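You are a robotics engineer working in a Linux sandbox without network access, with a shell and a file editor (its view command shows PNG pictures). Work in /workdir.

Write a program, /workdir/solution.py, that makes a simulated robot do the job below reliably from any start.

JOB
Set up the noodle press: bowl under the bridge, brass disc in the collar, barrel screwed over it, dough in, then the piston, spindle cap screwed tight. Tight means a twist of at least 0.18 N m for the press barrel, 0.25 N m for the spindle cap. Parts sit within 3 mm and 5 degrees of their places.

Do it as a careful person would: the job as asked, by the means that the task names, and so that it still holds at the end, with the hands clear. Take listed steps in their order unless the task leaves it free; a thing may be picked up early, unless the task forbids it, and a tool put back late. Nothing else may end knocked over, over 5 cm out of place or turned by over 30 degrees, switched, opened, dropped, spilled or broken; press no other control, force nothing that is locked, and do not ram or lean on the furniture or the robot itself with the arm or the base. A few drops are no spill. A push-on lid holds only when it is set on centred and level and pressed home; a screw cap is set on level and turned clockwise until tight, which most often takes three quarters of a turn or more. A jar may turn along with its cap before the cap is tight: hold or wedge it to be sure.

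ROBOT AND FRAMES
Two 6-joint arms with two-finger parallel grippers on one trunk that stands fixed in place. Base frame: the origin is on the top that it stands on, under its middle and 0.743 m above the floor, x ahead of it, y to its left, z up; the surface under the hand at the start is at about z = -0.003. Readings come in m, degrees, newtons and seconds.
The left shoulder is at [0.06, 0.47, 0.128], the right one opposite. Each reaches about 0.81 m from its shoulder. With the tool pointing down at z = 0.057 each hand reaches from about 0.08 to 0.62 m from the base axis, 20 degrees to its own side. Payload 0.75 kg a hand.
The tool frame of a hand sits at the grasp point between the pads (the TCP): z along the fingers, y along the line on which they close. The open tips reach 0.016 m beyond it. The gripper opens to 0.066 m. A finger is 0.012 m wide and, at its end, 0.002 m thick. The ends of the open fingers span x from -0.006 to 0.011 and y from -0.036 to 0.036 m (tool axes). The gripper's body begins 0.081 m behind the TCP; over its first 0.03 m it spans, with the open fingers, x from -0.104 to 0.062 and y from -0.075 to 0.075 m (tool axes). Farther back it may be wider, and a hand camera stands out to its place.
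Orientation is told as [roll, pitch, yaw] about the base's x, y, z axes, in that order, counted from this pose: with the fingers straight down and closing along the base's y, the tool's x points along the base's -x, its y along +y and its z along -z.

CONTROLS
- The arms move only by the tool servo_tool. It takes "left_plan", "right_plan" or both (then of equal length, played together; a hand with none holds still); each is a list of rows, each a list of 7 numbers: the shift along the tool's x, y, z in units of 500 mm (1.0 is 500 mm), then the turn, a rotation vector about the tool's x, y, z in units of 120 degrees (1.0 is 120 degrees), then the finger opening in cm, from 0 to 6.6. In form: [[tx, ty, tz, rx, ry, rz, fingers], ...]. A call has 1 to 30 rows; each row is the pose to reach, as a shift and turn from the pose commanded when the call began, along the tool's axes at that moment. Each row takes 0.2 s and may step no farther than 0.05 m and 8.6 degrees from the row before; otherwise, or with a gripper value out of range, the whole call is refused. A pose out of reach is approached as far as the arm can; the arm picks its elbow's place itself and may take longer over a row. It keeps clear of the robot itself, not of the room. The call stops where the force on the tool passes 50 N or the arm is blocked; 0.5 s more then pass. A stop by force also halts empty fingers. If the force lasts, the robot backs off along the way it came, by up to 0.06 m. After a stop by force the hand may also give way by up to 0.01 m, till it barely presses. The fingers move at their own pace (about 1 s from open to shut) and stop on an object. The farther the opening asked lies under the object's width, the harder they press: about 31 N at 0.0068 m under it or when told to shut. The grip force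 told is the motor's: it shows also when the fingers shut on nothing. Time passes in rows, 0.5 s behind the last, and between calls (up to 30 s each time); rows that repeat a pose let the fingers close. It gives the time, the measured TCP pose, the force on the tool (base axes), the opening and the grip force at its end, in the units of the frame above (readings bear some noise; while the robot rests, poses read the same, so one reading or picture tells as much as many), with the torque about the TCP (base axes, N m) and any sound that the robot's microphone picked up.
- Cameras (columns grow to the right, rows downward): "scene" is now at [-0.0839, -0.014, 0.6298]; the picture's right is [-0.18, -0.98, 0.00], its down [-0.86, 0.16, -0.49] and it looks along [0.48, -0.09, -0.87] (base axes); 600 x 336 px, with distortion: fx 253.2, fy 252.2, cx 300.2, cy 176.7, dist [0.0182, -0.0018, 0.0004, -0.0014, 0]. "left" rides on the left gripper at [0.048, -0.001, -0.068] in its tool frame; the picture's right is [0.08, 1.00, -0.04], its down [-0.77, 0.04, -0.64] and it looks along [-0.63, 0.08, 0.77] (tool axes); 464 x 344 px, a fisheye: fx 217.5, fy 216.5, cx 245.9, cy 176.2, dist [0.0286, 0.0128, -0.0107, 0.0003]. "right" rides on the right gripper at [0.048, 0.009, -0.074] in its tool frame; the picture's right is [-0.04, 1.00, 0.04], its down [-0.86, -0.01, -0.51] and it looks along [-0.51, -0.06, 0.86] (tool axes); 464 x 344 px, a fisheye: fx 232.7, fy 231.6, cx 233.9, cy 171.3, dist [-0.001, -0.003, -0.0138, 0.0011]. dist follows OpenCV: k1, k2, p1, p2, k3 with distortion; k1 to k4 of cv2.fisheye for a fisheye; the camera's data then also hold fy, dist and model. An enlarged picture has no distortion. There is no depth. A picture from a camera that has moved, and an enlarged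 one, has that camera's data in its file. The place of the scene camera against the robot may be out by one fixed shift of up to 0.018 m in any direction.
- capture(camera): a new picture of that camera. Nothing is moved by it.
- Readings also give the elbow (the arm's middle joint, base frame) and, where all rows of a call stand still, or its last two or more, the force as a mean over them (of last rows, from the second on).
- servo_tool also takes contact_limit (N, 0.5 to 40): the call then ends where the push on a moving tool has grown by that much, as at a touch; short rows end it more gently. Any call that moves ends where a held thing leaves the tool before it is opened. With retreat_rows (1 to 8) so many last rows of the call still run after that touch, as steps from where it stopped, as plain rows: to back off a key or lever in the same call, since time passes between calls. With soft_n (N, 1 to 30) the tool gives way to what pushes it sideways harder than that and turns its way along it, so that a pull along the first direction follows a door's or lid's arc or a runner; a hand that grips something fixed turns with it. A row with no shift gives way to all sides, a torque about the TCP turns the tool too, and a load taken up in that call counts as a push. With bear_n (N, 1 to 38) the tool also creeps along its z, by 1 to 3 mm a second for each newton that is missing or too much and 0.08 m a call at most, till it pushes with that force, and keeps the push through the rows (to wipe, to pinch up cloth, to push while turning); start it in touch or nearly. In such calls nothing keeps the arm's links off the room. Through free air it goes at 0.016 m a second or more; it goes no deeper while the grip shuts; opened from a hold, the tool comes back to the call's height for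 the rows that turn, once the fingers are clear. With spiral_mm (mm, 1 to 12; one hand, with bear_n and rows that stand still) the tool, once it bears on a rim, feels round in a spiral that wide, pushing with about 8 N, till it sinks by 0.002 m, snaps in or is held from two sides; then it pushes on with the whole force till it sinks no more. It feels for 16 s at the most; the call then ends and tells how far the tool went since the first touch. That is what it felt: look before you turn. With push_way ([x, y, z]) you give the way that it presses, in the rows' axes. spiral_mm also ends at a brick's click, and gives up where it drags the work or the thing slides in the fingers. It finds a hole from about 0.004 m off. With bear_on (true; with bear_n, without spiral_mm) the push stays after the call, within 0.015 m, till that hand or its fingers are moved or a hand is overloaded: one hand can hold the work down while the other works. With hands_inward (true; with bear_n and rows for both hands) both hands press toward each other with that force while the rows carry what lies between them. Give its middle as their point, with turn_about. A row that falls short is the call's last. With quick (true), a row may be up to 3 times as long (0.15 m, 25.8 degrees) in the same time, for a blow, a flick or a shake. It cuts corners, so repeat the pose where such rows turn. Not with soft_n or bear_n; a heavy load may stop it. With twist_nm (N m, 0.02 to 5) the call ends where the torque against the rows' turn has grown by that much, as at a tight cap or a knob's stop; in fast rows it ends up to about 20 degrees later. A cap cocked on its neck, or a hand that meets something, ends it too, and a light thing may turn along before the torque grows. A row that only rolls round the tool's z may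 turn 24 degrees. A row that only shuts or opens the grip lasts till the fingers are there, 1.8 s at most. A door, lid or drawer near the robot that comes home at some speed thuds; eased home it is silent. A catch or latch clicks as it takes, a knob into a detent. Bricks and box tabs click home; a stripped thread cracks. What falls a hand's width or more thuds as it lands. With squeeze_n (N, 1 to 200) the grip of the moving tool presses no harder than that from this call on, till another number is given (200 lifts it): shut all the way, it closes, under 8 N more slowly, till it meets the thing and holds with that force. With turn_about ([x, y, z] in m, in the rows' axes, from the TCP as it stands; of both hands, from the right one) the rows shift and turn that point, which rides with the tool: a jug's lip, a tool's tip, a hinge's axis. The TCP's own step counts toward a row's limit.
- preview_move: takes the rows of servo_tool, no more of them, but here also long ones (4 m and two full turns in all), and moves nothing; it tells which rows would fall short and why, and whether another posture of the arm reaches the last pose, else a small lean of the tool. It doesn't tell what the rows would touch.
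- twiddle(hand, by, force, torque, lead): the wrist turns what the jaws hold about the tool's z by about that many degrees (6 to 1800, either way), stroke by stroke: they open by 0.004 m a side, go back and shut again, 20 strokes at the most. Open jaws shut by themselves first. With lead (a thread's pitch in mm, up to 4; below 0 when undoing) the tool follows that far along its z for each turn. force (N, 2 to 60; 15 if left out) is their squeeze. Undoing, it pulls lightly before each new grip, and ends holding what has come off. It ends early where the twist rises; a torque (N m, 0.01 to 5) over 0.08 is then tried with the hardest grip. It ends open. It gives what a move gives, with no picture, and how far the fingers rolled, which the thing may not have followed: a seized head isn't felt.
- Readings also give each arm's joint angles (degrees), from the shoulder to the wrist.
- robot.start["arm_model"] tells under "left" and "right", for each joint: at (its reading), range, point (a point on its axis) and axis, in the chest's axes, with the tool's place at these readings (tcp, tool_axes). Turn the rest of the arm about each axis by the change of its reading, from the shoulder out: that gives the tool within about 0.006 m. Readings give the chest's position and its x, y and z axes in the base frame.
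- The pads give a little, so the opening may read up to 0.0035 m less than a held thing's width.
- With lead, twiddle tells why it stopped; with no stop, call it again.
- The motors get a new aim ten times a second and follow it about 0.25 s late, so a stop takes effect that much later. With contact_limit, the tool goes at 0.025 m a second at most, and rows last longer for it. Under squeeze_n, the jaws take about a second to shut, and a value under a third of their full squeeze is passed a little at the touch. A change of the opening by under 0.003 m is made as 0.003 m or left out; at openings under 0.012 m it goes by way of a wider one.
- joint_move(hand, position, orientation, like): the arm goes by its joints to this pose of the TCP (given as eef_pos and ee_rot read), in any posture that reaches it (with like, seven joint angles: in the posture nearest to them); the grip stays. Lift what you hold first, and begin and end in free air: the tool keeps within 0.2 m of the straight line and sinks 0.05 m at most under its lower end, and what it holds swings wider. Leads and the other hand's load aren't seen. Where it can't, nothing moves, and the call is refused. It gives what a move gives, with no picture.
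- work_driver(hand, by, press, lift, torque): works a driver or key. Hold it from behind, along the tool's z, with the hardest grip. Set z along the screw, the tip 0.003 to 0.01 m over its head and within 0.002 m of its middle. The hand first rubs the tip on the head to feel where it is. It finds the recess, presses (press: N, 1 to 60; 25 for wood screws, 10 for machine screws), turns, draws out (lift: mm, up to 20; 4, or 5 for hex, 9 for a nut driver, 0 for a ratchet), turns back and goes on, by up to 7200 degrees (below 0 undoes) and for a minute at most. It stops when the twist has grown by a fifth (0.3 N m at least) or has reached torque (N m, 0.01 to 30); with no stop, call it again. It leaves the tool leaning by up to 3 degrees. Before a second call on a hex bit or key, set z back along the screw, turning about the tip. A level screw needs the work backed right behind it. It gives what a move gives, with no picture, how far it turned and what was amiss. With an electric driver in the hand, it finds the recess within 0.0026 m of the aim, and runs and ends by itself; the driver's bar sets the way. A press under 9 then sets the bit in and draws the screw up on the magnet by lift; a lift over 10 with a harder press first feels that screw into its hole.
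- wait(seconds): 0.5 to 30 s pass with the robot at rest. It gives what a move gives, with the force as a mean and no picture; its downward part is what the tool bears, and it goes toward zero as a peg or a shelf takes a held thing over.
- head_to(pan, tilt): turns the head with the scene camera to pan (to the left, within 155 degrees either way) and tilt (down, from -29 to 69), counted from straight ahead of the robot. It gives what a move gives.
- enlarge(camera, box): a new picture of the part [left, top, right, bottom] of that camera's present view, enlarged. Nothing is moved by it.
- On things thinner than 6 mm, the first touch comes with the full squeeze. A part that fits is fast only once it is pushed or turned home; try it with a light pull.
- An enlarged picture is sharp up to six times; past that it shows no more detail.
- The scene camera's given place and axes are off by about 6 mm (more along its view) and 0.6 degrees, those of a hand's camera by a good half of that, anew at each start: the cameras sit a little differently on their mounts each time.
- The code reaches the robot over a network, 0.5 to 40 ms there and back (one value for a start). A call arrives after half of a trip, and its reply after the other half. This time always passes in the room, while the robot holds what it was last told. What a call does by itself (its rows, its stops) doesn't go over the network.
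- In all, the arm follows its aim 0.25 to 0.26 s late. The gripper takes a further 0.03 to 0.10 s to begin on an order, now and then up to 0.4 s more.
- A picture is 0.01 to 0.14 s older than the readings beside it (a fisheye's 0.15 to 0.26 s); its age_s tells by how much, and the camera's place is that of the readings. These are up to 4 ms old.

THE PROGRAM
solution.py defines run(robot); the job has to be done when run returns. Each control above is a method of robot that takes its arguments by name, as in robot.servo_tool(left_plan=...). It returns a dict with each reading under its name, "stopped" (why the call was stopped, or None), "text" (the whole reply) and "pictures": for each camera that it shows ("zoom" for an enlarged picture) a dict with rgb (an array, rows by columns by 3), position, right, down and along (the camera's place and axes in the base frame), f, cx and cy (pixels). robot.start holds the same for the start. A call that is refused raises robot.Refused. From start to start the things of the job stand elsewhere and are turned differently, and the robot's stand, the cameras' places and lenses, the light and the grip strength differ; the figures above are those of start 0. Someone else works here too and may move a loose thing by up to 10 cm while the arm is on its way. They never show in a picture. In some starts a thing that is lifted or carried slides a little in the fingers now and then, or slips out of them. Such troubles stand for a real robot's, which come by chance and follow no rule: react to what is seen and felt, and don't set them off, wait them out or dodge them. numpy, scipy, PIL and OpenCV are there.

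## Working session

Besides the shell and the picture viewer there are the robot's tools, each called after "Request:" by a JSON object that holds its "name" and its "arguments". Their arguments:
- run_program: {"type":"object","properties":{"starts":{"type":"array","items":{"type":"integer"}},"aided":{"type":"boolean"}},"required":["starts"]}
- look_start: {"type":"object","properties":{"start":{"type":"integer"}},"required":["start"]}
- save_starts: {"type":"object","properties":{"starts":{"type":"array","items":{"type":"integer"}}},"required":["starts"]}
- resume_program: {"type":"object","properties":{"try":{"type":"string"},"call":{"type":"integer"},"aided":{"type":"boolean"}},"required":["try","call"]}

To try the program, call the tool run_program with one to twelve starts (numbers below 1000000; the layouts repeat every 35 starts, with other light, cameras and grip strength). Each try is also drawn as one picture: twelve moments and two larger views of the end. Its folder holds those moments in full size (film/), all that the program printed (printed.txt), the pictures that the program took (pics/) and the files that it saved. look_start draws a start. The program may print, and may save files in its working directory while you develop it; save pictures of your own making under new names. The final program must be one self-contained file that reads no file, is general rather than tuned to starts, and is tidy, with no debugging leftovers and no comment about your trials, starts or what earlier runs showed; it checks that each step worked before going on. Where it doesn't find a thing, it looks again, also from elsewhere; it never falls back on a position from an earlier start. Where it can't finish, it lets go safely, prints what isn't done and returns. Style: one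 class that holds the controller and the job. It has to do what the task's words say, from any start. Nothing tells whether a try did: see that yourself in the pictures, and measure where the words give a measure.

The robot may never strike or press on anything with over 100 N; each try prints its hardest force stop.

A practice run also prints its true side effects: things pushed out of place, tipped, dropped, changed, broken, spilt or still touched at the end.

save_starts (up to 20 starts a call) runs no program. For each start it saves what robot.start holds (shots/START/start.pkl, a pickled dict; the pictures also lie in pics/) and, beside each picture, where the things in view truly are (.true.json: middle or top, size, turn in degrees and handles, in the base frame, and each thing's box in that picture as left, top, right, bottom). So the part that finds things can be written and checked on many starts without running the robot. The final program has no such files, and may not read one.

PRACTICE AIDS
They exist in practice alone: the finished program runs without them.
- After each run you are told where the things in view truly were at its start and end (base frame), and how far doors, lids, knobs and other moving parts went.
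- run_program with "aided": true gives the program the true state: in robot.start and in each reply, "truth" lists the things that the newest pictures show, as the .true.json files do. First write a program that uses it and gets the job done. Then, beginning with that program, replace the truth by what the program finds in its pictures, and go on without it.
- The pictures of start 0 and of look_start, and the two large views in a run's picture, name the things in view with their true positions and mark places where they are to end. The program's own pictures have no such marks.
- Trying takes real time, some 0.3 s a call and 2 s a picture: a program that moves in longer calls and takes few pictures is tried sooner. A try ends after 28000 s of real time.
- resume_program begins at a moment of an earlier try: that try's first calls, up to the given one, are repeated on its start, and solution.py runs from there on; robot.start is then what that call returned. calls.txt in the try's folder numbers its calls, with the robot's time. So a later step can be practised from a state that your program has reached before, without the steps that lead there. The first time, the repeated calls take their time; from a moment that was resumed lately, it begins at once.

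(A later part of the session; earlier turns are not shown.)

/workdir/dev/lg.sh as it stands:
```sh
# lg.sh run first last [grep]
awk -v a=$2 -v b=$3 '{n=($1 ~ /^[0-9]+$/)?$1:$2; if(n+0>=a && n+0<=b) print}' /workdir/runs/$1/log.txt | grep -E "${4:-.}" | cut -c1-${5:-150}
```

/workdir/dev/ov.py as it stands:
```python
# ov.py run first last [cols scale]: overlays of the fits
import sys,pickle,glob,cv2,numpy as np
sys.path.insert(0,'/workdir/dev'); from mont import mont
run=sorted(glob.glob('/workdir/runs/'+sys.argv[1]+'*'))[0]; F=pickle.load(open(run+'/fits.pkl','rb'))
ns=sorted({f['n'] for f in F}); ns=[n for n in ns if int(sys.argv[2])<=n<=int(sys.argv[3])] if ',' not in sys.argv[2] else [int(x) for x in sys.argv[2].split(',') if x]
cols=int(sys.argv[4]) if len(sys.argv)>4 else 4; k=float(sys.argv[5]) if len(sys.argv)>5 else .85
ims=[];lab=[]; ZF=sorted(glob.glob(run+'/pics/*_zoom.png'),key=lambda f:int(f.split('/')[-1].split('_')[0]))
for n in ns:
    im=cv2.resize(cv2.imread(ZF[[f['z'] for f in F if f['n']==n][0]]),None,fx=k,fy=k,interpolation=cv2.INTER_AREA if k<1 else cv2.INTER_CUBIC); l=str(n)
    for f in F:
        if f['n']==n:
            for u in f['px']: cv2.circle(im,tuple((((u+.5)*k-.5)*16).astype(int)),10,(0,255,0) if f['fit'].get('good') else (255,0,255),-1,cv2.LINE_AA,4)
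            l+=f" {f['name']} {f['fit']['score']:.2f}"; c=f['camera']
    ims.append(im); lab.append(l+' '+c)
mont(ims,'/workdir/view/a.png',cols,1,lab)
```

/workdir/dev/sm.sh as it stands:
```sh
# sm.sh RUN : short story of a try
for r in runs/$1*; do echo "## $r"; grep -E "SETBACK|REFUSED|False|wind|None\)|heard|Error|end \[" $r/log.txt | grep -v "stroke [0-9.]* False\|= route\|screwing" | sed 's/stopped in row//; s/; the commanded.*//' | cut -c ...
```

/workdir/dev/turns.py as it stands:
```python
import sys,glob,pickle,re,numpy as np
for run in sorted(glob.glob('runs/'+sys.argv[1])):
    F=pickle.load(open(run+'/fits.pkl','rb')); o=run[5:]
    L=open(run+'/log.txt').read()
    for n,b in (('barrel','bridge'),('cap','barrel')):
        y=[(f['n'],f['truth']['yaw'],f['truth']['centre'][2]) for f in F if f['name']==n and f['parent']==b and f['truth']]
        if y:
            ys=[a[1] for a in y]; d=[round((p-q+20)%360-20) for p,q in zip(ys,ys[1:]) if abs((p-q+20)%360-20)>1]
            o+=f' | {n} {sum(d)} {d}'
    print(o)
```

Request:
{"name": "run_program", "arguments": {"starts": [2,10,11,16,17,19,21,22,24,25,34,39], "aided": true}}

```text
start 2: the program ran to its end; ended at 1079 s after 776 calls; force stops 0; side effects: none; picture: runs/029_start2/film.png
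truly, at the start (base frame, m): noodle press stand middle [0.359, -0.098, 0.048], turned 177.0 degrees; blue-rimmed bowl middle [0.229, -0.357, 0.025], turned -51.0 degrees; press bridge middle [0.15, -0.147, 0.01], turned 110.0 degrees; brass noodle disc middle [0.491, 0.198, 0.011], turned -119.0 degrees; rice dough roll middle [0.485, 0.053, 0.024], turned -120.0 degrees; green piston middle [0.365, 0.087, 0.015], turned -86.0 degrees; press barrel middle [0.312, 0.033, 0.029], turned 35.0 degrees; spindle cap middle [0.367, 0.31, 0.014], turned -85.0 degrees; slotted steel disc middle [0.427, 0.035, 0.011], turned 92.0 degrees; blue board middle [0.332, -0.047, -0.001], turned 92.0 degrees
truly, at the end (base frame, m): noodle press stand middle [0.36, -0.099, 0.048], turned 177.0 degrees; blue-rimmed bowl middle [0.36, -0.099, 0.038], turned -44.0 degrees; press bridge middle [0.36, -0.099, 0.077], turned -3.0 degrees; brass noodle disc middle [0.36, -0.099, 0.087], turned 174.0 degrees; rice dough roll middle [0.359, -0.097, 0.115], turned -120.0 degrees; green piston middle [0.361, -0.098, 0.147], turned -98.0 degrees; press barrel middle [0.36, -0.099, 0.122], turned -1.0 degrees; spindle cap middle [0.36, -0.099, 0.205], turned -14.0 degrees; red gift box left inner wall middle [0.343, 0.755, -0.005], turned to -0.0 degrees (shut 90.0, open 0.0); red gift box left wall top middle [0.341, 0.787, -0.005], turned to -0.0 degrees (shut 90.0, open 0.0)
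truly, parts that move: red gift box left inner wall turns from 90 (shut) to 0 (open) degrees: -0 at the start, -0 to -0 on the way, -0 at the end; red gift box left wall top turns from 90 (shut) to 0 (open) degrees: -0 at the start, -0 to -0 on the way, -0 at the end; red gift box left outer wall turns from 90 (shut) to 0 (open) degrees: -0 at the start, -0 to -0 on the way, -0 at the end
Setback: stopped in row 6 (right hand): the held thing left the tool; the commanded pose is now the measured one
The noodle press is set up.

start 10: the program ran to its end; ended at 1055 s after 745 calls; force stops 1, the hardest at 50 N; side effects: none; picture: runs/029_start10/film.png
truly, at the start (base frame, m): noodle press stand middle [0.25, -0.055, 0.051], turned 35.0 degrees; blue-rimmed bowl middle [0.18, -0.256, 0.028], turned -129.0 degrees; press bridge middle [0.474, -0.238, 0.015], turned 73.0 degrees; brass noodle disc middle [0.501, 0.065, 0.014], turned 137.0 degrees; rice dough roll middle [0.3, 0.254, 0.027], turned 168.0 degrees; green piston middle [0.394, -0.053, 0.018], turned -49.0 degrees; press barrel middle [0.38, 0.125, 0.032], turned 6.0 degrees; spindle cap middle [0.213, 0.187, 0.026], turned -23.0 degrees; blue board middle [0.336, -0.083, 0.002], turned 89.0 degrees; slotted steel disc middle [0.433, 0.0, 0.014], turned 89.0 degrees
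truly, at the end (base frame, m): noodle press stand middle [0.251, -0.056, 0.051], turned 35.0 degrees; blue-rimmed bowl middle [0.251, -0.056, 0.041], turned -179.0 degrees; press bridge middle [0.251, -0.056, 0.082], turned 34.0 degrees; rice dough roll middle [0.249, -0.057, 0.12], turned 163.0 degrees; green piston middle [0.251, -0.055, 0.152], turned -34.0 degrees; press barrel middle [0.251, -0.056, 0.127], turned -27.0 degrees; spindle cap middle [0.251, -0.056, 0.211], turned 16.0 degrees; red gift box left inner wall middle [0.438, 0.661, -0.001], turned to -0.0 degrees (shut 90.0, open 0.0); red gift box left wall top middle [0.439, 0.693, -0.001], turned to -0.0 degrees (shut 90.0, open 0.0); red gift box left back ear middle [0.363, 0.74, -0.001], turned to 0.0 degrees (shut 90.0, open 0.0); red gift box left outer wall middle [0.44, 0.726, -0.001], turned to -0.0 degrees (shut 90.0, open 0.0); red gift box left lid wing middle [0.285, 0.75, -0.001], turned to 0.0 degrees (shut 90.0, open 0.0); red gift box left front ear middle [0.517, 0.735, -0.001], turned to -0.0 degrees (shut 90.0, open 0.0); blue board middle [0.337, -0.083, 0.002], turned 89.0 degrees
truly, parts that move: red gift box left inner wall turns from 90 (shut) to 0 (open) degrees: -0 at the start, -0 to -0 on the way, -0 at the end; red gift box left wall top turns from 90 (shut) to 0 (open) degrees: -0 at the start, -0 to -0 on the way, -0 at the end; red gift box left back ear turns from 90 (shut) to 0 (open) degrees: 0 at the start, 0 to 0 on the way, 0 at the end; red gift box left outer wall turns from 90 (shut) to 0 (open) degrees: -0 at the start, -0 to -0 on the way, -0 at the end; red gift box left lid wing turns from 90 (shut) to 0 (open) degrees: 0 at the start, 0 to 0 on the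 way, 0 at the end; red gift box left front ear turns from 90 (shut) to 0 (open) degrees: -0 at the start, -0 to -0 on the way, -0 at the end
Setback: stopped in row 6 (right hand): the held thing left the tool; the commanded pose is now the measured one
Setback: stopped in row 5 (right hand): the force on the tool passed its limit at 50 N (the readings are from after the stop); the commanded pose is now the measured one
The noodle press is set up.

start 11: the program ran to its end; ended at 1096 s after 805 calls; force stops 0; side effects: none; picture: runs/029_start11/film.png
truly, at the start (base frame, m): noodle press stand middle [0.319, 0.045, 0.047], turned -97.0 degrees; blue-rimmed bowl middle [0.218, -0.216, 0.024], turned -124.0 degrees; press bridge middle [0.441, -0.249, 0.012], turned -103.0 degrees; brass noodle disc middle [0.437, -0.094, 0.01], turned -91.0 degrees; rice dough roll middle [0.307, 0.334, 0.014], turned 16.0 degrees; green piston middle [0.504, 0.017, 0.015], turned 153.0 degrees; press barrel middle [0.192, 0.103, 0.028], turned -134.0 degrees; spindle cap middle [0.399, 0.313, 0.017], turned 3.0 degrees; blue board middle [0.335, -0.035, -0.001], turned 87.0 degrees; slotted steel disc middle [0.436, 0.04, 0.01], turned 87.0 degrees
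truly, at the end (base frame, m): noodle press stand middle [0.318, 0.046, 0.047], turned -97.0 degrees; blue-rimmed bowl middle [0.319, 0.048, 0.037], turned -88.0 degrees; press bridge middle [0.318, 0.046, 0.076], turned -97.0 degrees; brass noodle disc middle [0.318, 0.046, 0.086], turned -85.0 degrees; rice dough roll middle [0.318, 0.043, 0.113], turned 27.0 degrees; press barrel middle [0.318, 0.046, 0.121], turned -82.0 degrees; spindle cap middle [0.318, 0.046, 0.203], turned -139.0 degrees; red gift box left inner wall middle [0.421, 0.669, -0.005], turned to -0.0 degrees (shut 90.0, open 0.0); red gift box left wall top middle [0.421, 0.701, -0.005], turned to -0.0 degrees (shut 90.0, open 0.0); red gift box left outer wall middle [0.421, 0.734, -0.005], turned to -0.0 degrees (shut 90.0, open 0.0); red gift box left back ear middle [0.344, 0.745, -0.005], turned to 0.0 degrees (shut 90.0, open 0.0); red gift box left lid wing middle [0.265, 0.753, -0.005], turned to 0.0 degrees (shut 90.0, open 0.0); red gift box left front ear middle [0.498, 0.746, -0.005], turned to -0.0 degrees (shut 90.0, open 0.0)
truly, parts that move: red gift box left inner wall turns from 90 (shut) to 0 (open) degrees: -0 at the start, -0 to -0 on the way, -0 at the end; red gift box left wall top turns from 90 (shut) to 0 (open) degrees: -0 at the start, -0 to -0 on the way, -0 at the end; red gift box left back ear turns from 90 (shut) to 0 (open) degrees: 0 at the start, 0 to 0 on the way, 0 at the end; red gift box left outer wall turns from 90 (shut) to 0 (open) degrees: -0 at the start, -0 to -0 on the way, -0 at the end; red gift box left lid wing turns from 90 (shut) to 0 (open) degrees: 0 at the start, 0 to 0 on the way, 0 at the end; red gift box left front ear turns from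 90 (shut) to 0 (open) degrees: -0 at the start, -0 to -0 on the way, -0 at the end; red gift box back wall turns from 90 (shut) to 0 (open) degrees: -0 at the start, -0 to -0 on the way, -0 at the end
Setback: the dough is not where it was
Setback: the cap is not where it was
The noodle press is set up.

start 16: the program ran to its end; ended at 1167 s after 824 calls; force stops 0; side effects: none; picture: runs/029_start16/film.png
truly, at the start (base frame, m): noodle press stand middle [0.196, -0.033, 0.045], turned 11.0 degrees; blue-rimmed bowl middle [0.162, -0.268, 0.022], turned 56.0 degrees; press bridge middle [0.377, -0.114, 0.009], turned -120.0 degrees; brass noodle disc middle [0.295, -0.226, 0.008], turned -163.0 degrees; rice dough roll middle [0.448, 0.011, 0.022], turned 41.0 degrees; green piston middle [0.348, 0.221, 0.012], turned 162.0 degrees; press barrel middle [0.102, 0.092, 0.023], turned 108.0 degrees; spindle cap middle [0.157, 0.326, 0.015], turned 61.0 degrees; slotted steel disc middle [0.379, 0.07, 0.008], turned 94.0 degrees; blue board middle [0.292, -0.02, -0.004], turned 94.0 degrees
truly, at the end (base frame, m): noodle press stand middle [0.175, -0.03, 0.044], turned 18.0 degrees; blue-rimmed bowl middle [0.176, -0.03, 0.034], turned 44.0 degrees; press bridge middle [0.174, -0.03, 0.074], turned -162.0 degrees; brass noodle disc middle [0.174, -0.031, 0.083], turned -149.0 degrees; rice dough roll middle [0.172, -0.032, 0.111], turned -11.0 degrees; green piston middle [0.173, -0.03, 0.143], turned 136.0 degrees; press barrel middle [0.173, -0.031, 0.119], turned -14.0 degrees; spindle cap middle [0.154, 0.328, 0.015], turned 61.0 degrees; red gift box left inner wall middle [0.327, 0.695, -0.007], turned to -0.0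 degrees (shut 90.0, open 0.0); red gift box left wall top middle [0.325, 0.727, -0.007], turned to -0.0 degrees (shut 90.0, open 0.0); red gift box left outer wall middle [0.323, 0.76, -0.007], turned to -0.0 degrees (shut 90.0, open 0.0); red gift box left back ear middle [0.246, 0.768, -0.007], turned to 0.0 degrees (shut 90.0, open 0.0); red gift box left front ear middle [0.4, 0.776, -0.007], turned to -0.0 degrees (shut 90.0, open 0.0); slotted steel disc middle [0.379, 0.07, 0.008], turned 94.0 degrees
truly, parts that move: red gift box left inner wall turns from 90 (shut) to 0 (open) degrees: -0 at the start, -0 to -0 on the way, -0 at the end; red gift box left wall top turns from 90 (shut) to 0 (open) degrees: -0 at the start, -0 to -0 on the way, -0 at the end; red gift box left outer wall turns from 90 (shut) to 0 (open) degrees: -0 at the start, -0 to -0 on the way, -0 at the end; red gift box left back ear turns from 90 (shut) to 0 (open) degrees: 0 at the start, 0 to 0 on the way, 0 at the end; red gift box left front ear turns from 90 (shut) to 0 (open) degrees: -0 at the start, -0 to -0 on the way, -0 at the end; red gift box left lid wing turns from 90 (shut) to 0 (open) degrees: 0 at the start, 0 to 0 on the way, 0 at the end
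Setback: the disc is not where it was
Setback: the fingers have met something
Setback: the cap is not seen over the press
Setback: the cap is not where it was
Setback: the cap is not where it was
Setback: the cap is not found
Setback: there is no way to take the cap
Setback: there is no way to take the cap
Setback: the cap is not where it was
Setback: there is no way to take the cap
Setback: there is no way to take the cap
Setback: the cap is not where it was
Setback: the cap is not where it was
Setback: there is no way to take the cap
Not done: cap

start 17: the program ran to its end; ended at 1154 s after 810 calls; force stops 0; side effects: none; picture: runs/029_start17/film.png
truly, at the start (base frame, m): noodle press stand middle [0.2, 0.032, 0.054], turned -159.0 degrees; blue-rimmed bowl middle [0.228, -0.185, 0.03], turned 144.0 degrees; press bridge middle [0.366, -0.245, 0.016], turned -99.0 degrees; brass noodle disc middle [0.426, -0.049, 0.015], turned 122.0 degrees; rice dough roll middle [0.443, 0.374, 0.019], turned 129.0 degrees; green piston middle [0.436, 0.282, 0.019], turned -123.0 degrees; press barrel middle [0.345, 0.215, 0.034], turned 17.0 degrees; spindle cap middle [0.267, 0.296, 0.027], turned 150.0 degrees; blue board middle [0.315, 0.028, 0.002], turned 79.0 degrees; slotted steel disc middle [0.423, 0.087, 0.015], turned 79.0 degrees
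truly, at the end (base frame, m): noodle press stand middle [0.2, 0.033, 0.054], turned -159.0 degrees; blue-rimmed bowl middle [0.2, 0.034, 0.044], turned -150.0 degrees; press bridge middle [0.201, 0.033, 0.086], turned -160.0 degrees; brass noodle disc middle [0.201, 0.034, 0.096], turned 158.0 degrees; rice dough roll middle [0.202, 0.034, 0.126], turned 68.0 degrees; green piston middle [0.2, 0.033, 0.16], turned 179.0 degrees; press barrel middle [0.201, 0.033, 0.134], turned -114.0 degrees; spindle cap middle [0.201, 0.033, 0.222], turned 54.0 degrees; red gift box left inner wall middle [0.433, 0.748, -0.001], turned to -0.0 degrees (shut 90.0, open 0.0); red gift box left wall top middle [0.434, 0.78, -0.001], turned to -0.0 degrees (shut 90.0, open 0.0); slotted steel disc middle [0.425, 0.087, 0.015], turned 79.0 degrees
truly, parts that move: red gift box left inner wall turns from 90 (shut) to 0 (open) degrees: -0 at the start, -0 to -0 on the way, -0 at the end; red gift box left wall top turns from 90 (shut) to 0 (open) degrees: -0 at the start, -0 to -0 on the way, -0 at the end; red gift box left outer wall turns from 90 (shut) to 0 (open) degrees: -0 at the start, -0 to -0 on the way, -0 at the end
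Setback: stopped in row 6 (right hand): the held thing left the tool; the commanded pose is now the measured one
Setback: the barrel is not where it was
Setback: the barrel is not seen over the press
The noodle press is set up.

start 19: the program ran to its end; ended at 1028 s after 767 calls; force stops 0; side effects: none; picture: runs/029_start19/film.png
truly, at the start (base frame, m): noodle press stand middle [0.252, -0.189, 0.056], turned -15.0 degrees; blue-rimmed bowl middle [0.247, -0.374, 0.032], turned -80.0 degrees; press bridge middle [0.377, -0.369, 0.019], turned -68.0 degrees; brass noodle disc middle [0.455, 0.042, 0.017], turned -180.0 degrees; rice dough roll middle [0.348, -0.039, 0.032], turned -131.0 degrees; green piston middle [0.281, 0.123, 0.022], turned 138.0 degrees; press barrel middle [0.331, 0.307, 0.027], turned 116.0 degrees; spindle cap middle [0.211, 0.034, 0.03], turned -53.0 degrees; slotted steel disc middle [0.418, -0.041, 0.017], turned 95.0 degrees; blue board middle [0.332, -0.128, 0.005], turned 95.0 degrees
truly, at the end (base frame, m): noodle press stand middle [0.25, -0.19, 0.056], turned -15.0 degrees; blue-rimmed bowl middle [0.251, -0.19, 0.046], turned -80.0 degrees; press bridge middle [0.25, -0.19, 0.088], turned -15.0 degrees; brass noodle disc middle [0.249, -0.19, 0.099], turned -166.0 degrees; rice dough roll middle [0.252, -0.192, 0.128], turned -149.0 degrees; green piston middle [0.25, -0.191, 0.161], turned 65.0 degrees; press barrel middle [0.25, -0.19, 0.136], turned -46.0 degrees; spindle cap middle [0.25, -0.19, 0.223], turned 171.0 degrees; red gift box left inner wall middle [0.434, 0.669, 0.002], turned to -0.0 degrees (shut 90.0, open 0.0); red gift box left wall top middle [0.434, 0.701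, 0.002], turned to -0.0 degrees (shut 90.0, open 0.0); red gift box left back ear middle [0.357, 0.746, 0.002], turned to 0.0 degrees (shut 90.0, open 0.0); red gift box left outer wall middle [0.434, 0.734, 0.002], turned to -0.0 degrees (shut 90.0, open 0.0); red gift box left lid wing middle [0.279, 0.754, 0.002], turned to 0.0 degrees (shut 90.0, open 0.0); blue board middle [0.331, -0.129, 0.005], turned 95.0 degrees; red gift box left front ear middle [0.511, 0.745, 0.002], turned to -0.0 degrees (shut 90.0, open 0.0)
truly, parts that move: red gift box left inner wall turns from 90 (shut) to 0 (open) degrees: -0 at the start, -0 to -0 on the way, -0 at the end; red gift box left wall top turns from 90 (shut) to 0 (open) degrees: -0 at the start, -0 to -0 on the way, -0 at the end; red gift box left outer wall turns from 90 (shut) to 0 (open) degrees: -0 at the start, -0 to -0 on the way, -0 at the end; red gift box left lid wing turns from 90 (shut) to 0 (open) degrees: 0 at the start, 0 to 0 on the way, 0 at the end; red gift box left front ear turns from 90 (shut) to 0 (open) degrees: -0 at the start, -0 to -0 on the way, -0 at the end; red gift box left back ear turns from 90 (shut) to 0 (open) degrees: 0 at the start, 0 to 0 on the way, 0 at the end
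The noodle press is set up.

start 21: the program ran to its end; ended at 1054 s after 766 calls; force stops 0; side effects: none; picture: runs/029_start21/film.png
truly, at the start (base frame, m): noodle press stand middle [0.172, -0.023, 0.047], turned -31.0 degrees; blue-rimmed bowl middle [0.144, -0.219, 0.024], turned 57.0 degrees; press bridge middle [0.412, -0.274, 0.011], turned -75.0 degrees; brass noodle disc middle [0.449, -0.006, 0.01], turned -52.0 degrees; rice dough roll middle [0.181, 0.238, 0.023], turned 80.0 degrees; green piston middle [0.31, 0.187, 0.014], turned -107.0 degrees; press barrel middle [0.307, 0.317, 0.024], turned 159.0 degrees; spindle cap middle [0.093, 0.21, 0.016], turned 19.0 degrees; blue board middle [0.292, -0.04, -0.002], turned 95.0 degrees; slotted steel disc middle [0.38, 0.047, 0.01], turned 95.0 degrees
truly, at the end (base frame, m): noodle press stand middle [0.172, -0.023, 0.047], turned -30.0 degrees; blue-rimmed bowl middle [0.172, -0.022, 0.037], turned 134.0 degrees; press bridge middle [0.172, -0.022, 0.076], turned -31.0 degrees; brass noodle disc middle [0.171, -0.022, 0.086], turned -23.0 degrees; rice dough roll middle [0.174, -0.022, 0.114], turned 75.0 degrees; green piston middle [0.171, -0.022, 0.145], turned -131.0 degrees; press barrel middle [0.172, -0.022, 0.121], turned -129.0 degrees; spindle cap middle [0.172, -0.022, 0.204], turned -114.0 degrees; red gift box left inner wall middle [0.37, 0.742, -0.005], turned to -0.0 degrees (shut 90.0, open 0.0); red gift box left wall top middle [0.37, 0.774, -0.005], turned to -0.0 degrees (shut 90.0, open 0.0)
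truly, parts that move: red gift box left inner wall turns from 90 (shut) to 0 (open) degrees: -0 at the start, -0 to -0 on the way, -0 at the end; red gift box left wall top turns from 90 (shut) to 0 (open) degrees: -0 at the start, -0 to -0 on the way, -0 at the end; red gift box left outer wall turns from 90 (shut) to 0 (open) degrees: -0 at the start, -0 to -0 on the way, -0 at the end; red gift box left back ear turns from 90 (shut) to 0 (open) degrees: 0 at the start, 0 to 0 on the way, 0 at the end
The noodle press is set up.

start 22: the program ran to its end; ended at 1095 s after 760 calls; force stops 1, the hardest at 50 N; side effects: none; picture: runs/029_start22/film.png
truly, at the start (base frame, m): noodle press stand middle [0.163, 0.074, 0.05], turned -74.0 degrees; blue-rimmed bowl middle [0.169, -0.159, 0.026], turned 8.0 degrees; press bridge middle [0.383, -0.201, 0.014], turned -72.0 degrees; brass noodle disc middle [0.475, -0.209, 0.012], turned 46.0 degrees; rice dough roll middle [0.3, -0.204, 0.026], turned -88.0 degrees; green piston middle [0.392, 0.26, 0.016], turned 147.0 degrees; press barrel middle [0.288, 0.125, 0.031], turned -156.0 degrees; spindle cap middle [0.266, 0.272, 0.024], turned -84.0 degrees; slotted steel disc middle [0.38, 0.038, 0.012], turned 97.0 degrees; blue board middle [0.293, -0.055, 0.0], turned 97.0 degrees
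truly, at the end (base frame, m): noodle press stand middle [0.163, 0.075, 0.05], turned -74.0 degrees; blue-rimmed bowl middle [0.16, 0.074, 0.04], turned -36.0 degrees; press bridge middle [0.162, 0.075, 0.081], turned -75.0 degrees; brass noodle disc middle [0.162, 0.074, 0.091], turned 91.0 degrees; rice dough roll middle [0.163, 0.076, 0.119], turned -54.0 degrees; green piston middle [0.163, 0.074, 0.152], turned 123.0 degrees; press barrel middle [0.162, 0.075, 0.127], turned -160.0 degrees; spindle cap middle [0.162, 0.075, 0.212], turned 87.0 degrees; red gift box left inner wall middle [0.283, 0.73, -0.003], turned to -0.0 degrees (shut 90.0, open 0.0); red gift box left wall top middle [0.28, 0.762, -0.003], turned to -0.0 degrees (shut 90.0, open 0.0); red gift box left outer wall middle [0.277, 0.795, -0.003], turned to -0.0 degrees (shut 90.0, open 0.0); red gift box left front ear middle [0.353, 0.814, -0.003], turned to -0.0 degrees (shut 90.0, open 0.0)
truly, parts that move: red gift box left inner wall turns from 90 (shut) to 0 (open) degrees: -0 at the start, -0 to -0 on the way, -0 at the end; red gift box left wall top turns from 90 (shut) to 0 (open) degrees: -0 at the start, -0 to -0 on the way, -0 at the end; red gift box left outer wall turns from 90 (shut) to 0 (open) degrees: -0 at the start, -0 to -0 on the way, -0 at the end; red gift box left front ear turns from 90 (shut) to 0 (open) degrees: -0 at the start, -0 to -0 on the way, -0 at the end
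Setback: stopped in row 4 (right hand): the held thing left the tool; the commanded pose is now the measured one
Setback: the barrel is not seen over the press
The noodle press is set up.

start 24: the program ran to its end; ended at 1000 s after 716 calls; force stops 0; side effects: none; picture: runs/029_start24/film.png
truly, at the start (base frame, m): noodle press stand middle [0.278, -0.078, 0.051], turned -11.0 degrees; blue-rimmed bowl middle [0.253, -0.352, 0.027], turned 2.0 degrees; press bridge middle [0.44, -0.171, 0.014], turned -94.0 degrees; brass noodle disc middle [0.2, 0.061, 0.013], turned 14.0 degrees; rice dough roll middle [0.491, -0.022, 0.027], turned 152.0 degrees; green piston middle [0.424, 0.309, 0.007], turned 166.0 degrees; press barrel middle [0.325, 0.394, 0.023], turned -90.0 degrees; spindle cap middle [0.198, 0.267, 0.02], turned -97.0 degrees; blue board middle [0.354, -0.06, 0.001], turned 89.0 degrees; slotted steel disc middle [0.453, 0.02, 0.013], turned 89.0 degrees
truly, at the end (base frame, m): noodle press stand middle [0.279, -0.079, 0.051], turned -11.0 degrees; blue-rimmed bowl middle [0.279, -0.077, 0.04], turned 65.0 degrees; press bridge middle [0.278, -0.079, 0.081], turned -12.0 degrees; brass noodle disc middle [0.278, -0.08, 0.091], turned 17.0 degrees; rice dough roll middle [0.277, -0.078, 0.12], turned 158.0 degrees; green piston middle [0.279, -0.079, 0.152], turned 150.0 degrees; press barrel middle [0.278, -0.079, 0.127], turned -170.0 degrees; spindle cap middle [0.278, -0.079, 0.212], turned 13.0 degrees; red gift box left inner wall middle [0.414, 0.66, -0.003], turned to -0.0 degrees (shut 90.0, open 0.0); red gift box left wall top middle [0.414, 0.692, -0.003], turned to -0.0 degrees (shut 90.0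, open 0.0); red gift box left back ear middle [0.337, 0.736, -0.003], turned to 0.0 degrees (shut 90.0, open 0.0); red gift box left outer wall middle [0.414, 0.724, -0.003], turned to -0.0 degrees (shut 90.0, open 0.0); red gift box left lid wing middle [0.259, 0.744, -0.003], turned to 0.0 degrees (shut 90.0, open 0.0); red gift box left front ear middle [0.491, 0.736, -0.003], turned to -0.0 degrees (shut 90.0, open 0.0)
truly, parts that move: red gift box left inner wall turns from 90 (shut) to 0 (open) degrees: -0 at the start, -0 to -0 on the way, -0 at the end; red gift box left wall top turns from 90 (shut) to 0 (open) degrees: -0 at the start, -0 to -0 on the way, -0 at the end; red gift box left outer wall turns from 90 (shut) to 0 (open) degrees: -0 at the start, -0 to -0 on the way, -0 at the end; red gift box left back ear turns from 90 (shut) to 0 (open) degrees: 0 at the start, 0 to 0 on the way, 0 at the end; red gift box left lid wing turns from 90 (shut) to 0 (open) degrees: 0 at the start, 0 to 0 on the way, 0 at the end; red gift box left front ear turns from 90 (shut) to 0 (open) degrees: -0 at the start, -0 to -0 on the way, -0 at the end; red gift box back wall turns from 90 (shut) to 0 (open) degrees: -0 at the start, -0 to -0 on the way, -0 at the end
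The noodle press is set up.

start 25: the program ran to its end; ended at 1096 s after 802 calls; force stops 0; side effects: none; picture: runs/029_start25/film.png
truly, at the start (base frame, m): noodle press stand middle [0.211, -0.012, 0.045], turned 148.0 degrees; blue-rimmed bowl middle [0.165, -0.303, 0.022], turned -52.0 degrees; press bridge middle [0.406, -0.163, 0.009], turned 102.0 degrees; brass noodle disc middle [0.46, 0.203, 0.007], turned 105.0 degrees; rice dough roll middle [0.302, 0.094, 0.021], turned -156.0 degrees; green piston middle [0.466, 0.002, 0.012], turned 158.0 degrees; press barrel middle [0.161, 0.199, 0.026], turned 154.0 degrees; spindle cap middle [0.205, 0.311, 0.019], turned 109.0 degrees; blue board middle [0.297, 0.005, -0.005], turned 88.0 degrees; slotted steel disc middle [0.4, 0.084, 0.007], turned 88.0 degrees
truly, at the end (base frame, m): noodle press stand middle [0.21, -0.012, 0.045], turned 148.0 degrees; blue-rimmed bowl middle [0.211, -0.011, 0.035], turned 7.0 degrees; press bridge middle [0.209, -0.012, 0.076], turned 148.0 degrees; brass noodle disc middle [0.209, -0.012, 0.086], turned 63.0 degrees; rice dough roll middle [0.21, -0.014, 0.115], turned -175.0 degrees; press barrel middle [0.209, -0.012, 0.123], turned -29.0 degrees; spindle cap middle [0.209, -0.012, 0.208], turned -37.0 degrees; red gift box left inner wall middle [0.381, 0.726, -0.008], turned to -0.0 degrees (shut 90.0, open 0.0); red gift box left wall top middle [0.382, 0.758, -0.008], turned to -0.0 degrees (shut 90.0, open 0.0); red gift box left outer wall middle [0.383, 0.791, -0.008], turned to -0.0 degrees (shut 90.0, open 0.0); red gift box left back ear middle [0.306, 0.804, -0.008], turned to 0.0 degrees (shut 90.0, open 0.0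); slotted steel disc middle [0.399, 0.084, 0.007], turned 88.0 degrees
truly, parts that move: red gift box left inner wall turns from 90 (shut) to 0 (open) degrees: -0 at the start, -0 to -0 on the way, -0 at the end; red gift box left wall top turns from 90 (shut) to 0 (open) degrees: -0 at the start, -0 to -0 on the way, -0 at the end; red gift box left outer wall turns from 90 (shut) to 0 (open) degrees: -0 at the start, -0 to -0 on the way, -0 at the end; red gift box left back ear turns from 90 (shut) to 0 (open) degrees: 0 at the start, 0 to 0 on the way, 0 at the end
Setback: the bridge is not where it was
Setback: stopped in row 6 (left hand): the held thing left the tool; the commanded pose is now the measured one
The noodle press is set up.

start 34: the program ran to its end; ended at 967 s after 689 calls; force stops 0; side effects: none; picture: runs/029_start34/film.png
truly, at the start (base frame, m): noodle press stand middle [0.258, -0.118, 0.049], turned -88.0 degrees; blue-rimmed bowl middle [0.272, -0.338, 0.025], turned -112.0 degrees; press bridge middle [0.449, -0.214, 0.012], turned -90.0 degrees; brass noodle disc middle [0.514, -0.09, 0.001], turned 53.0 degrees; rice dough roll middle [0.134, 0.143, 0.015], turned 172.0 degrees; green piston middle [0.193, 0.231, 0.015], turned -178.0 degrees; press barrel middle [0.317, 0.112, 0.03], turned 129.0 degrees; spindle cap middle [0.143, 0.07, 0.018], turned -164.0 degrees; slotted steel disc middle [0.419, 0.001, 0.01], turned 92.0 degrees; blue board middle [0.329, -0.084, -0.002], turned 92.0 degrees
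truly, at the end (base frame, m): noodle press stand middle [0.258, -0.119, 0.049], turned -88.0 degrees; blue-rimmed bowl middle [0.257, -0.118, 0.039], turned -63.0 degrees; press bridge middle [0.258, -0.119, 0.081], turned -88.0 degrees; brass noodle disc middle [0.258, -0.119, 0.092], turned 97.0 degrees; rice dough roll middle [0.255, -0.118, 0.121], turned 136.0 degrees; green piston middle [0.257, -0.119, 0.154], turned -151.0 degrees; press barrel middle [0.258, -0.119, 0.129], turned 81.0 degrees; spindle cap middle [0.258, -0.119, 0.216], turned 64.0 degrees; red gift box left inner wall middle [0.373, 0.693, -0.005], turned to -0.0 degrees (shut 90.0, open 0.0); red gift box left wall top middle [0.373, 0.725, -0.005], turned to -0.0 degrees (shut 90.0, open 0.0); red gift box left outer wall middle [0.373, 0.758, -0.005], turned to -0.0 degrees (shut 90.0, open 0.0); red gift box left back ear middle [0.296, 0.769, -0.005], turned to 0.0 degrees (shut 90.0, open 0.0); red gift box left front ear middle [0.45, 0.77, -0.005], turned to -0.0 degrees (shut 90.0, open 0.0); red gift box left lid wing middle [0.218, 0.777, -0.005], turned to 0.0 degrees (shut 90.0, open 0.0); blue board middle [0.329, -0.084, -0.002], turned 92.0 degrees
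truly, parts that move: red gift box left inner wall turns from 90 (shut) to 0 (open) degrees: -0 at the start, -0 to -0 on the way, -0 at the end; red gift box left wall top turns from 90 (shut) to 0 (open) degrees: -0 at the start, -0 to -0 on the way, -0 at the end; red gift box left outer wall turns from 90 (shut) to 0 (open) degrees: -0 at the start, -0 to -0 on the way, -0 at the end; red gift box left back ear turns from 90 (shut) to 0 (open) degrees: 0 at the start, 0 to 0 on the way, 0 at the end; red gift box left front ear turns from 90 (shut) to 0 (open) degrees: -0 at the start, -0 to -0 on the way, -0 at the end; red gift box left lid wing turns from 90 (shut) to 0 (open) degrees: 0 at the start, 0 to 0 on the way, 0 at the end
The noodle press is set up.

start 39: the program ran to its end; ended at 1168 s after 847 calls; force stops 0; side effects: none; picture: runs/029_start39/film.png
truly, at the start (base frame, m): noodle press stand middle [0.232, 0.059, 0.053], turned 109.0 degrees; blue-rimmed bowl middle [0.176, -0.256, 0.029], turned -134.0 degrees; press bridge middle [0.437, -0.237, 0.016], turned 102.0 degrees; brass noodle disc middle [0.536, -0.058, 0.012], turned 64.0 degrees; rice dough roll middle [0.526, -0.008, 0.029], turned 176.0 degrees; green piston middle [0.245, 0.274, 0.019], turned 111.0 degrees; press barrel middle [0.508, 0.271, 0.029], turned -116.0 degrees; spindle cap middle [0.379, 0.092, 0.027], turned -91.0 degrees; blue board middle [0.353, -0.06, 0.003], turned 84.0 degrees; slotted steel disc middle [0.459, 0.008, 0.015], turned 84.0 degrees
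truly, at the end (base frame, m): noodle press stand middle [0.232, 0.059, 0.053], turned 109.0 degrees; blue-rimmed bowl middle [0.233, 0.059, 0.042], turned -84.0 degrees; press bridge middle [0.232, 0.058, 0.083], turned 108.0 degrees; green piston middle [0.232, 0.058, 0.153], turned 92.0 degrees; press barrel middle [0.232, 0.058, 0.129], turned -62.0 degrees; spindle cap middle [0.232, 0.058, 0.212], turned 170.0 degrees; red gift box left inner wall middle [0.449, 0.671, 0.0], turned to -0.0 degrees (shut 90.0, open 0.0); red gift box left wall top middle [0.462, 0.701, 0.0], turned to -0.0 degrees (shut 90.0, open 0.0); red gift box left outer wall middle [0.475, 0.731, 0.0], turned to -0.0 degrees (shut 90.0, open 0.0); red gift box left back ear middle [0.409, 0.772, 0.0], turned to 0.0 degrees (shut 90.0, open 0.0); red gift box left front ear middle [0.55, 0.711, 0.0], turned to -0.0 degrees (shut 90.0, open 0.0); red gift box left lid wing middle [0.34, 0.811, 0.0], turned to 0.0 degrees (shut 90.0, open 0.0)
truly, parts that move: red gift box left inner wall turns from 90 (shut) to 0 (open) degrees: -0 at the start, -0 to -0 on the way, -0 at the end; red gift box left wall top turns from 90 (shut) to 0 (open) degrees: -0 at the start, -0 to -0 on the way, -0 at the end; red gift box left outer wall turns from 90 (shut) to 0 (open) degrees: -0 at the start, -0 to -0 on the way, -0 at the end; red gift box left back ear turns from 90 (shut) to 0 (open) degrees: 0 at the start, 0 to 0 on the way, 0 at the end; red gift box left front ear turns from 90 (shut) to 0 (open) degrees: -0 at the start, -0 to -0 on the way, -0 at the end; red gift box left lid wing turns from 90 (shut) to 0 (open) degrees: 0 at the start, 0 to 0 on the way, 0 at the end
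Setback: the barrel is not screwed down tight
The noodle press is set up.
```

```bash
cd /workdir && sh dev/sm.sh 029 120 14 | grep -v "steel disc\|end \[" | sed 's/| F.*//' | awk '/ wind /{printf "%s %s %s ..%s %s %s\n",$2,$3,$4,$(NF-2),$(NF-1),$NF; next}{print}' | grep -v "seek scene \[('stand'"; python3 dev/turns.py '029*' | sed 's/\[[^]]*\]//g' | tr '\n' ' '
```

```text
## runs/029_start10
== 66 t115.9 SETBACK  6 (right hand): the held thing left the tool insert carry travel move send expect
== 206 t315.2 SETBACK  5 (right hand): the force on the tool passed its limit at 50 N (the reading insert carry travel m
= 207 seated barrel False [-190.2 -111.9 -60.6] 78.6
424 wind n18 ..28 35 55
736 wind n31 ..32 44 60
## runs/029_start11
403 wind n42 ..22 45 65
== 421 t586.2 SETBACK the dough is not where it was pick grasp sight
== 503 t710.5 SETBACK the cap is not where it was pick grasp sight
795 wind n43 ..32 38 68
## runs/029_start16
== 142 t216.2 SETBACK the disc is not where it was pick grasp sight
== 208 t306.4 SETBACK the fingers have met something pick grasp approach expect
438 wind n35 ..21 44 65
== 538 t771.9 SETBACK the cap is not seen over the press insert expect
= 539 seated cap False [-6.8 12.5 26.9] 16.5
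= 558 seek scene [('cap', None)]
= 565 seek left [('cap', None)]
== 578 t840.8 SETBACK the cap is not where it was pick grasp sight
== 592 t859.8 SETBACK the cap is not where it was pick grasp sight
= 608 seek left [('cap', None)]
= 616 seek right [('cap', None)]
= 624 seek left [('cap', None)]
= 631 seek right [('cap', None)]
== 632 t913.0 SETBACK the cap is not found survey expect
## runs/029_start17
== 103 t174.7 SETBACK  6 (right hand): the held thing left the tool pick reach move send expect
== 197 t313.0 SETBACK the barrel is not where it was pick grasp sight
== 232 t372.9 SETBACK the barrel is not seen over the press insert expect
= 233 seated barrel False [-1.2 0.4 49.2] 0.6
461 wind n22 ..26 34 58
= 529 seated piston False [0.1 0.1 24.2] 0.2
= 531 seated piston False [-1.1 -0.4 24.2] 1.4
= 533 seated piston False [-0.8 -0.9 32.7] 0.3
= 535 seated piston False [0.2 0.4 36.5] 0.3
800 wind n41 ..35 53 64
## runs/029_start19
= 186 seated barrel False [-0.8 0.1 7.5] 0.7
393 wind n37 ..22 42 63
758 wind n43 ..44 53 72
## runs/029_start2
== 187 t295.4 SETBACK  6 (right hand): the held thing left the tool insert carry travel move send expect
427 wind n30 ..34 49 71
767 wind n44 ..32 57 73
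## runs/029_start21
394 wind n45 ..16 39 51
757 wind n36 ..44 46 63
## runs/029_start22
== 106 t175.8 SETBACK  4 (right hand): the held thing left the tool insert carry travel move send expect
= 187 seated disc False [-2.2 0.4 4.4] 2.5
= 189 seated disc False [-2.8 0.7 2.9] 7.4
= 191 seated disc False [-3.7 1.5 8.7] 7.4
= 193 seated disc False [-1.8 0.8 17.2] 7.1
== 234 t382.4 SETBACK the barrel is not seen over the press insert expect
= 235 seated barrel False [0. 0.6 43.1] 0.7
441 wind n67 ..25 35 50
751 wind n30 ..25 36 60
## runs/029_start24
379 wind n24 ..23 41 62
707 wind n40 ..30 52 71
## runs/029_start25
== 95 t155.7 SETBACK the bridge is not where it was pick grasp sight
== 192 t289.0 SETBACK  6 (left hand): the held thing left the tool pick reach move send expect
437 wind n43 ..40 47 52
793 wind n51 ..43 54 60
## runs/029_start34
353 wind n68 ..25 45 67
680 wind n32 ..38 54 67
## runs/029_start39
= 76 seated bowl False [1.8 -1.1 -0.2] 0.1
= 78 seated bowl False [2.4 -1.8 -0.1] 0.1
= 80 seated bowl False [0.8 -1.7 3.5] 1.2
= 82 seated bowl False [3.4 -0.8 14.7] 0.2
408 wind n42 ..21 30 56
= 415 seated barrel False [1.9 0.7 1.5] 0.1
== 415 t566.6 SETBACK the barrel is not screwed down tight screw expect
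446 wind n7 ..40 49 55
809 wind n50 ..41 44 39
836 wind n19 ..49 56 65
029_start10 | barrel 692  | cap 692  029_start11 | barrel 825  | cap 825  029_start16 | barrel 795  029_start17 | barrel 724  | cap 724  029_start19 | barrel 796  | cap 795  029_start2 | barrel 753  | cap 752  029_start21 | barrel 847  | cap 846  029_start22 | barrel 637  | cap 638  029_start24 | barrel 720  | cap 720  029_start25 | barrel 800  | cap 800  029_start34 | barrel 656  | cap 655  029_start39 | barrel 847  | cap 847  
```

```bash
cd /workdir && grep "route" runs/029_start16/log.txt | head -10 | tr '\n' ';'; echo; sh dev/lg.sh 029_start16 200 212 . 135; sh dev/lg.sh 029_start16 520 545 "look|SETB|grip" 135; python3 dev/ov.py 029_start16 530,532,534,536,538,578, 0 3 0.75
```

```text
= route bowl cost 0.3 ('right', 18) None;= route bridge cost 1.5 ('right', 0) None;= route disc cost 1.1 ('right', 0) None;= route disc cost 1.8 ('right', 15) None;= route barrel cost 1.2 ('left', 30) None;= route barrel cost 1.8 ('left', 30) None;= route dough cost 1.2 ('left', 15) None;= route piston cost 1.1 ('left', 15) None;= route cap cost 3.2 ('left', 60) None;= route cap cost 3.4 ('left', 60) None;
 201 look scene cap BAD 0.29 sh 1.00 odd 0 [0.4 0.4 0.1 -0.8 0.6 -0.1] err [-7. -2.4 -0.1] tilt 99.5/97
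 202 look scene cap sc 0.66 sh 1.00 odd 25 [-28.5 6.3 57.3 5.3 10.3 0.8] err [-3. -2.3 4.9] tilt 97.3/97
= 202 seek scene [('cap', [111.0, 349.0, 26.0], 97)]
 203 move left n16 t300.4 [-161. -325. -187.] miss [0.6 2.7 -5.5 1.1 -0. -0.4] F [1. -1. 3.] w 65.9
 204 look left barrel sc 0.66 sh 1.00 odd 2 [-0.5 -0.5 0.1 1.2 -0.3 -0.6] err [-2.4 0.4 0.5] tilt 84.4/84
 205 move left n2 t301.9 [-16. -12. -10.] miss [0.4 0.4 -0.3 0.1 -0.2 0.3] F [2. -0. 3.] w 62.1
 206 look left barrel sc 0.68 sh 1.00 odd 0 [0.4 0.2 -0.4 -0. 0.1 0.2] err [-2.2 0.5 0.6] tilt 84.4/84
 207 move left n7 t304.3 [-7. -4. -5.] miss [0.3 -0.4 0.3 0.1 0.1 0.1] F [1. -1. 3.] w 62.1
 207 settled in 1 [0.2 -0.4 0.3 0.1 0.1 0.1]
 208 move left n6 t306.4 [-16. -9. -13.] miss [13.1 -0.1 7.8 0.3 0.3 2.6] F [3. 9. 24.] w 62.1
== 208 t306.4 SETBACK the fingers have met something pick grasp approach expect
 209 grip left 72.1 -> 65.9 0.1
 210 move left n3 t308.8 [21. 13. 18.] miss [-13. -0.1 -7.6 -0.4 -0.2 -2.8] F [1. 0. -4.] w 65.9
 211 move left n17 t313.0 [181. 332. 206.] miss [-3.2 0.8 -1.3 -1.2 0.4 0.3] F [1. -1. -4.] w 65.9
== 211 t313.0 real769 cpu104 top1.5 size0.963 checkpoint barrel
 212 look scene stand sc 0.79 sh 0.40 odd 0 [0. 0.1 -0. -0.3 0.1 -0.] err [-1.4 -0.4 0.8] tilt 0.8/0
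 520 look scene steel disc sc 0.52 sh 1.00 odd 0 [-0.1 -0.1 0.2 -0.1 0. -0.] err [19.1 2.4 -28.3] tilt 3.3/0
 522 look left cap sc 0.63 sh 1.00 odd 2 [0.7 0.5 1.6 0.9 1.1 -0.1] err [-2.7 -0.6 0.6] tilt 98.1/97
 524 look left cap sc 0.55 sh 0.82 odd 0 [-0.2 0.3 -0.1 0.2 0.3 -0.] err [-2.6 -0.7 0.4] tilt 98.3/97
 527 grip left 0.0 -> 8.1 32.3
 529 look left cap sc 0.61 sh 0.54 odd 0 [-0.3 -0.4 -0.2 -0. 0. -0.4] err [-2.4 -0.5 1.4] tilt 97.6/97
 531 look left cap sc 0.63 sh 0.44 odd 25 [0.1 1.4 -10.8 14.9 1. 0.5] err [-2.6 0.4 -0.2] tilt 16.3/17
 533 look right barrel BAD 0.32 sh 0.88 odd 5 [-3.8 1.1 -1.6 0. 0.1 -0.8] err [-6.9 23. -5.] tilt 0.3/16
 533 look right cap sc 0.68 sh 0.95 odd 1 [-0.2 0.3 -0.6 1.8 0.5 -1.7] err [-2.3 0. 0.] tilt 16.4/17
 535 look right barrel BAD 0.32 sh 0.77 odd 79 [-7.9 -10.7 -6.1 1.6 1.4 -2.7] err [-6.9 23. -5.1] tilt 0.3/16
 535 look right cap sc 0.69 sh 0.93 odd 2 [-0.5 -0.3 -0.6 -0.4 -0.2 -0.5] err [-2.3 -0.2 -0.1] tilt 16.6/17
 538 look right barrel BAD 0.20 sh 0.53 odd 2 [-1.1 0.5 1. 0.2 0.1 -1.3] err [-6.9 22.9 -5.2] tilt 0.3/16
 538 look right cap sc 0.70 sh 0.94 odd 5 [-0.6 0.3 -1.7 0.8 -0. 0.7] err [-1.9 0.4 0.8] tilt 16.4/17
== 538 t771.9 SETBACK the cap is not seen over the press insert expect
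 539 grip left 0.0 -> 8.1 33.0
 544 grip left 16.7 -> 16.2 0.1Traceback (most recent call last):
  File "/workdir/dev/ov.py", line 9, in <module>
    im=cv2.resize(cv2.imread(ZF[[f['z'] for f in F if f['n']==n][0]]),None,fx=k,fy=k,interpolation=cv2.INTER_AREA if k<1 else cv2.INTER_CUBIC); l=str(n)
                                ~~~~~~~~~~~~~~~~~~~~~~~~~~~~~~~~^^^
IndexError: list index out of range
```

```bash
cd /workdir && sh dev/lg.sh 029_start16 528 600 "move|seek|look.* cap|TEXT" 135 | head -40;  python3 dev/ov.py 029_start16 206,531,533,535, 0 4 0.6
```

```text
 528 move left n5 t748.4 [-0. 0. 41.] miss [0.3 0.2 -0.2 -0.2 -0.6 0.] F [-0. -0. -8.] w 8.1
 529 look left cap sc 0.61 sh 0.54 odd 0 [-0.3 -0.4 -0.2 -0. 0. -0.4] err [-2.4 -0.5 1.4] tilt 97.6/97
 530 move left n24 t754.4 [59. -344. 194.] miss [-2.6 2.7 -15.8 2.2 1.1 -0.4] F [-5. 13. -5.] w 8.1
 531 look left cap sc 0.63 sh 0.44 odd 25 [0.1 1.4 -10.8 14.9 1. 0.5] err [-2.6 0.4 -0.2] tilt 16.3/17
 532 move right n15 t758.7 [-84. 346. -60.] miss [1.4 -0.2 -4.8 -0.9 -0.1 -0.1] F [1. -0. 3.] w 65.9
 533 look right cap sc 0.68 sh 0.95 odd 1 [-0.2 0.3 -0.6 1.8 0.5 -1.7] err [-2.3 0. 0.] tilt 16.4/17
 534 move right n8 t762.0 [29. 67. 5.] miss [0.8 0.8 -1.9 -0.4 0.2 0.1] F [-9. -7. -2.] w 65.9
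 535 look right cap sc 0.69 sh 0.93 odd 2 [-0.5 -0.3 -0.6 -0.4 -0.2 -0.5] err [-2.3 -0.2 -0.1] tilt 16.6/17
 537 move right n35 t771.9 [-155. -66. 39.] miss [-0.7 -1.7 0.1 0.4 -0.8 -0.] F [-0. 1. 2.] w 65.9
 538 look right cap sc 0.70 sh 0.94 odd 5 [-0.6 0.3 -1.7 0.8 -0. 0.7] err [-1.9 0.4 0.8] tilt 16.4/17
 540 move left n4 t775.6 [-2. 1. 30.] miss [1.5 -1.6 4.2 -1. -0.9 0.2] F [1. -1. -6.] w 8.1
 541 move right n24 t781.1 [208. -345. 24.] miss [0. -0. -4.9 0.9 0.8 0.] F [-4. 1. -4.] w 65.9
 542 move left n23 t786.5 [-58. 342. -212.] miss [0.5 -4.3 4.4 -1.3 -0.2 0.1] F [2. -3. -5.] w 8.1
 543 move left n12 t789.6 [0. 4. -45.] miss [-2.3 1.3 -0.6 0.5 0.5 0.1] F [-2. -1. 4.] w 8.1
 545 move left n5 t792.7 [22. -18. 35.] miss [-0.7 -0.1 0.3 0. 0.2 -0.1] F [-1. -1. -4.] w 16.2
 546 move left n12 t795.9 [167. 132. 204.] miss [-2.3 0. -2.1 -0.3 0.5 -0.1] F [1. -0. -3.] w 65.6
 548 look scene cap BAD 0.31 sh 1.00 odd 26 [7.5 -0.5 1.3 4.3 -6.5 -3.2] err [-3. -0.4 -2.5] tilt 113.6/97
 556 look scene cap BAD 0.26 sh 1.00 odd 1 [-5.9 -0.9 7. 0.5 -1.1 0.1] err [-22.6 -10.8 5.6] tilt 98.6/97
 557 look scene cap BAD 0.43 sh 1.00 odd 15 [-14.4 7. 31.4 -1.3 0.5 -10.5] err [-22. -11.3 30.8] tilt 96.9/97
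 558 look scene cap BAD 0.32 sh 1.00 odd 0 [-3.4 0.6 5.9 -0.5 1.1 -0.9] err [-20.1 -9.4 27.] tilt 94.0/97
= 558 seek scene [('cap', None)]
 559 move left n11 t806.2 [-82. -253. 60.] miss [1.9 -2.2 -3.6 1. -0.1 0.1] F [-2. 4. -4.] w 65.6
= 565 seek left [('cap', None)]
 566 move left n11 t814.2 [82. 255. -54.] miss [0. 2. 0.7 -1.1 -0.2 0.] F [5. 0. 1.] w 65.6
 567 move right n11 t817.3 [-80. 267. 65.] miss [-0.2 2.1 -1.8 -1. -0.1 -0.1] F [-2. -4. -4.] w 65.9
 574 look right cap sc 0.59 sh 0.68 odd 25 [-26.4 -7.5 -29.1 -0.4 0.2 0.5] err [14.4 -193.4 -2.8] tilt 102.0/97
= 574 seek right [('cap', [119.0, 131.0, 28.0], 102)]
 575 move right n11 t832.0 [80. -270. -59.] miss [-1.9 -0.1 0.3 1.2 -0.3 0.1] F [7. 1. 1.] w 65.9
 577 move left n32 t840.8 [-129. -308. -183.] miss [1.3 2.2 -6.7 1.1 -0.1 0.1] F [-4. 6. 0.] w 65.6
 578 look left cap BAD 0.11 sh 1.00 odd 12 [-3. 0. 1. -1.6 -3.9 0.8] err [14.3 -193.4 2.8] tilt 102.1/97
 580 move left n33 t849.5 [127. 304. 189.] miss [-0.4 0.1 0.5 -0.7 0.1 -0.3] F [5. -0. 3.] w 65.6
 589 look scene cap BAD 0.44 sh 1.00 odd 0 [2.4 0.3 -3.4 0.3 -0.4 -0.1] err [-18.1 -3.5 -0.2] tilt 98.6/97
 590 look scene cap sc 0.45 sh 1.00 odd 1 [1.8 0.7 -1. -1.3 2. -0.4] err [-35.3 -34.6 52.9] tilt 99.6/97
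= 590 seek scene [('cap', [163.0, 271.0, 76.0], 100)]
 591 move left n16 t859.8 [-251. -152. -154.] miss [3. 1.7 -2.1 0.9 -0.7 -0.1] F [-0. -1. 3.] w 65.6
 592 look left cap BAD 0.15 sh 1.00 odd 10 [-2.7 -0.9 -3. -1. -2.8 -0.2] err [-35.3 -34.6 52.9] tilt 99.6/97
 593 move left n16 t864.4 [248. 150. 156.] miss [-1.5 1.9 -3.6 -1.1 0.8 0.4] F [0. -1. -4.] w 65.6
```

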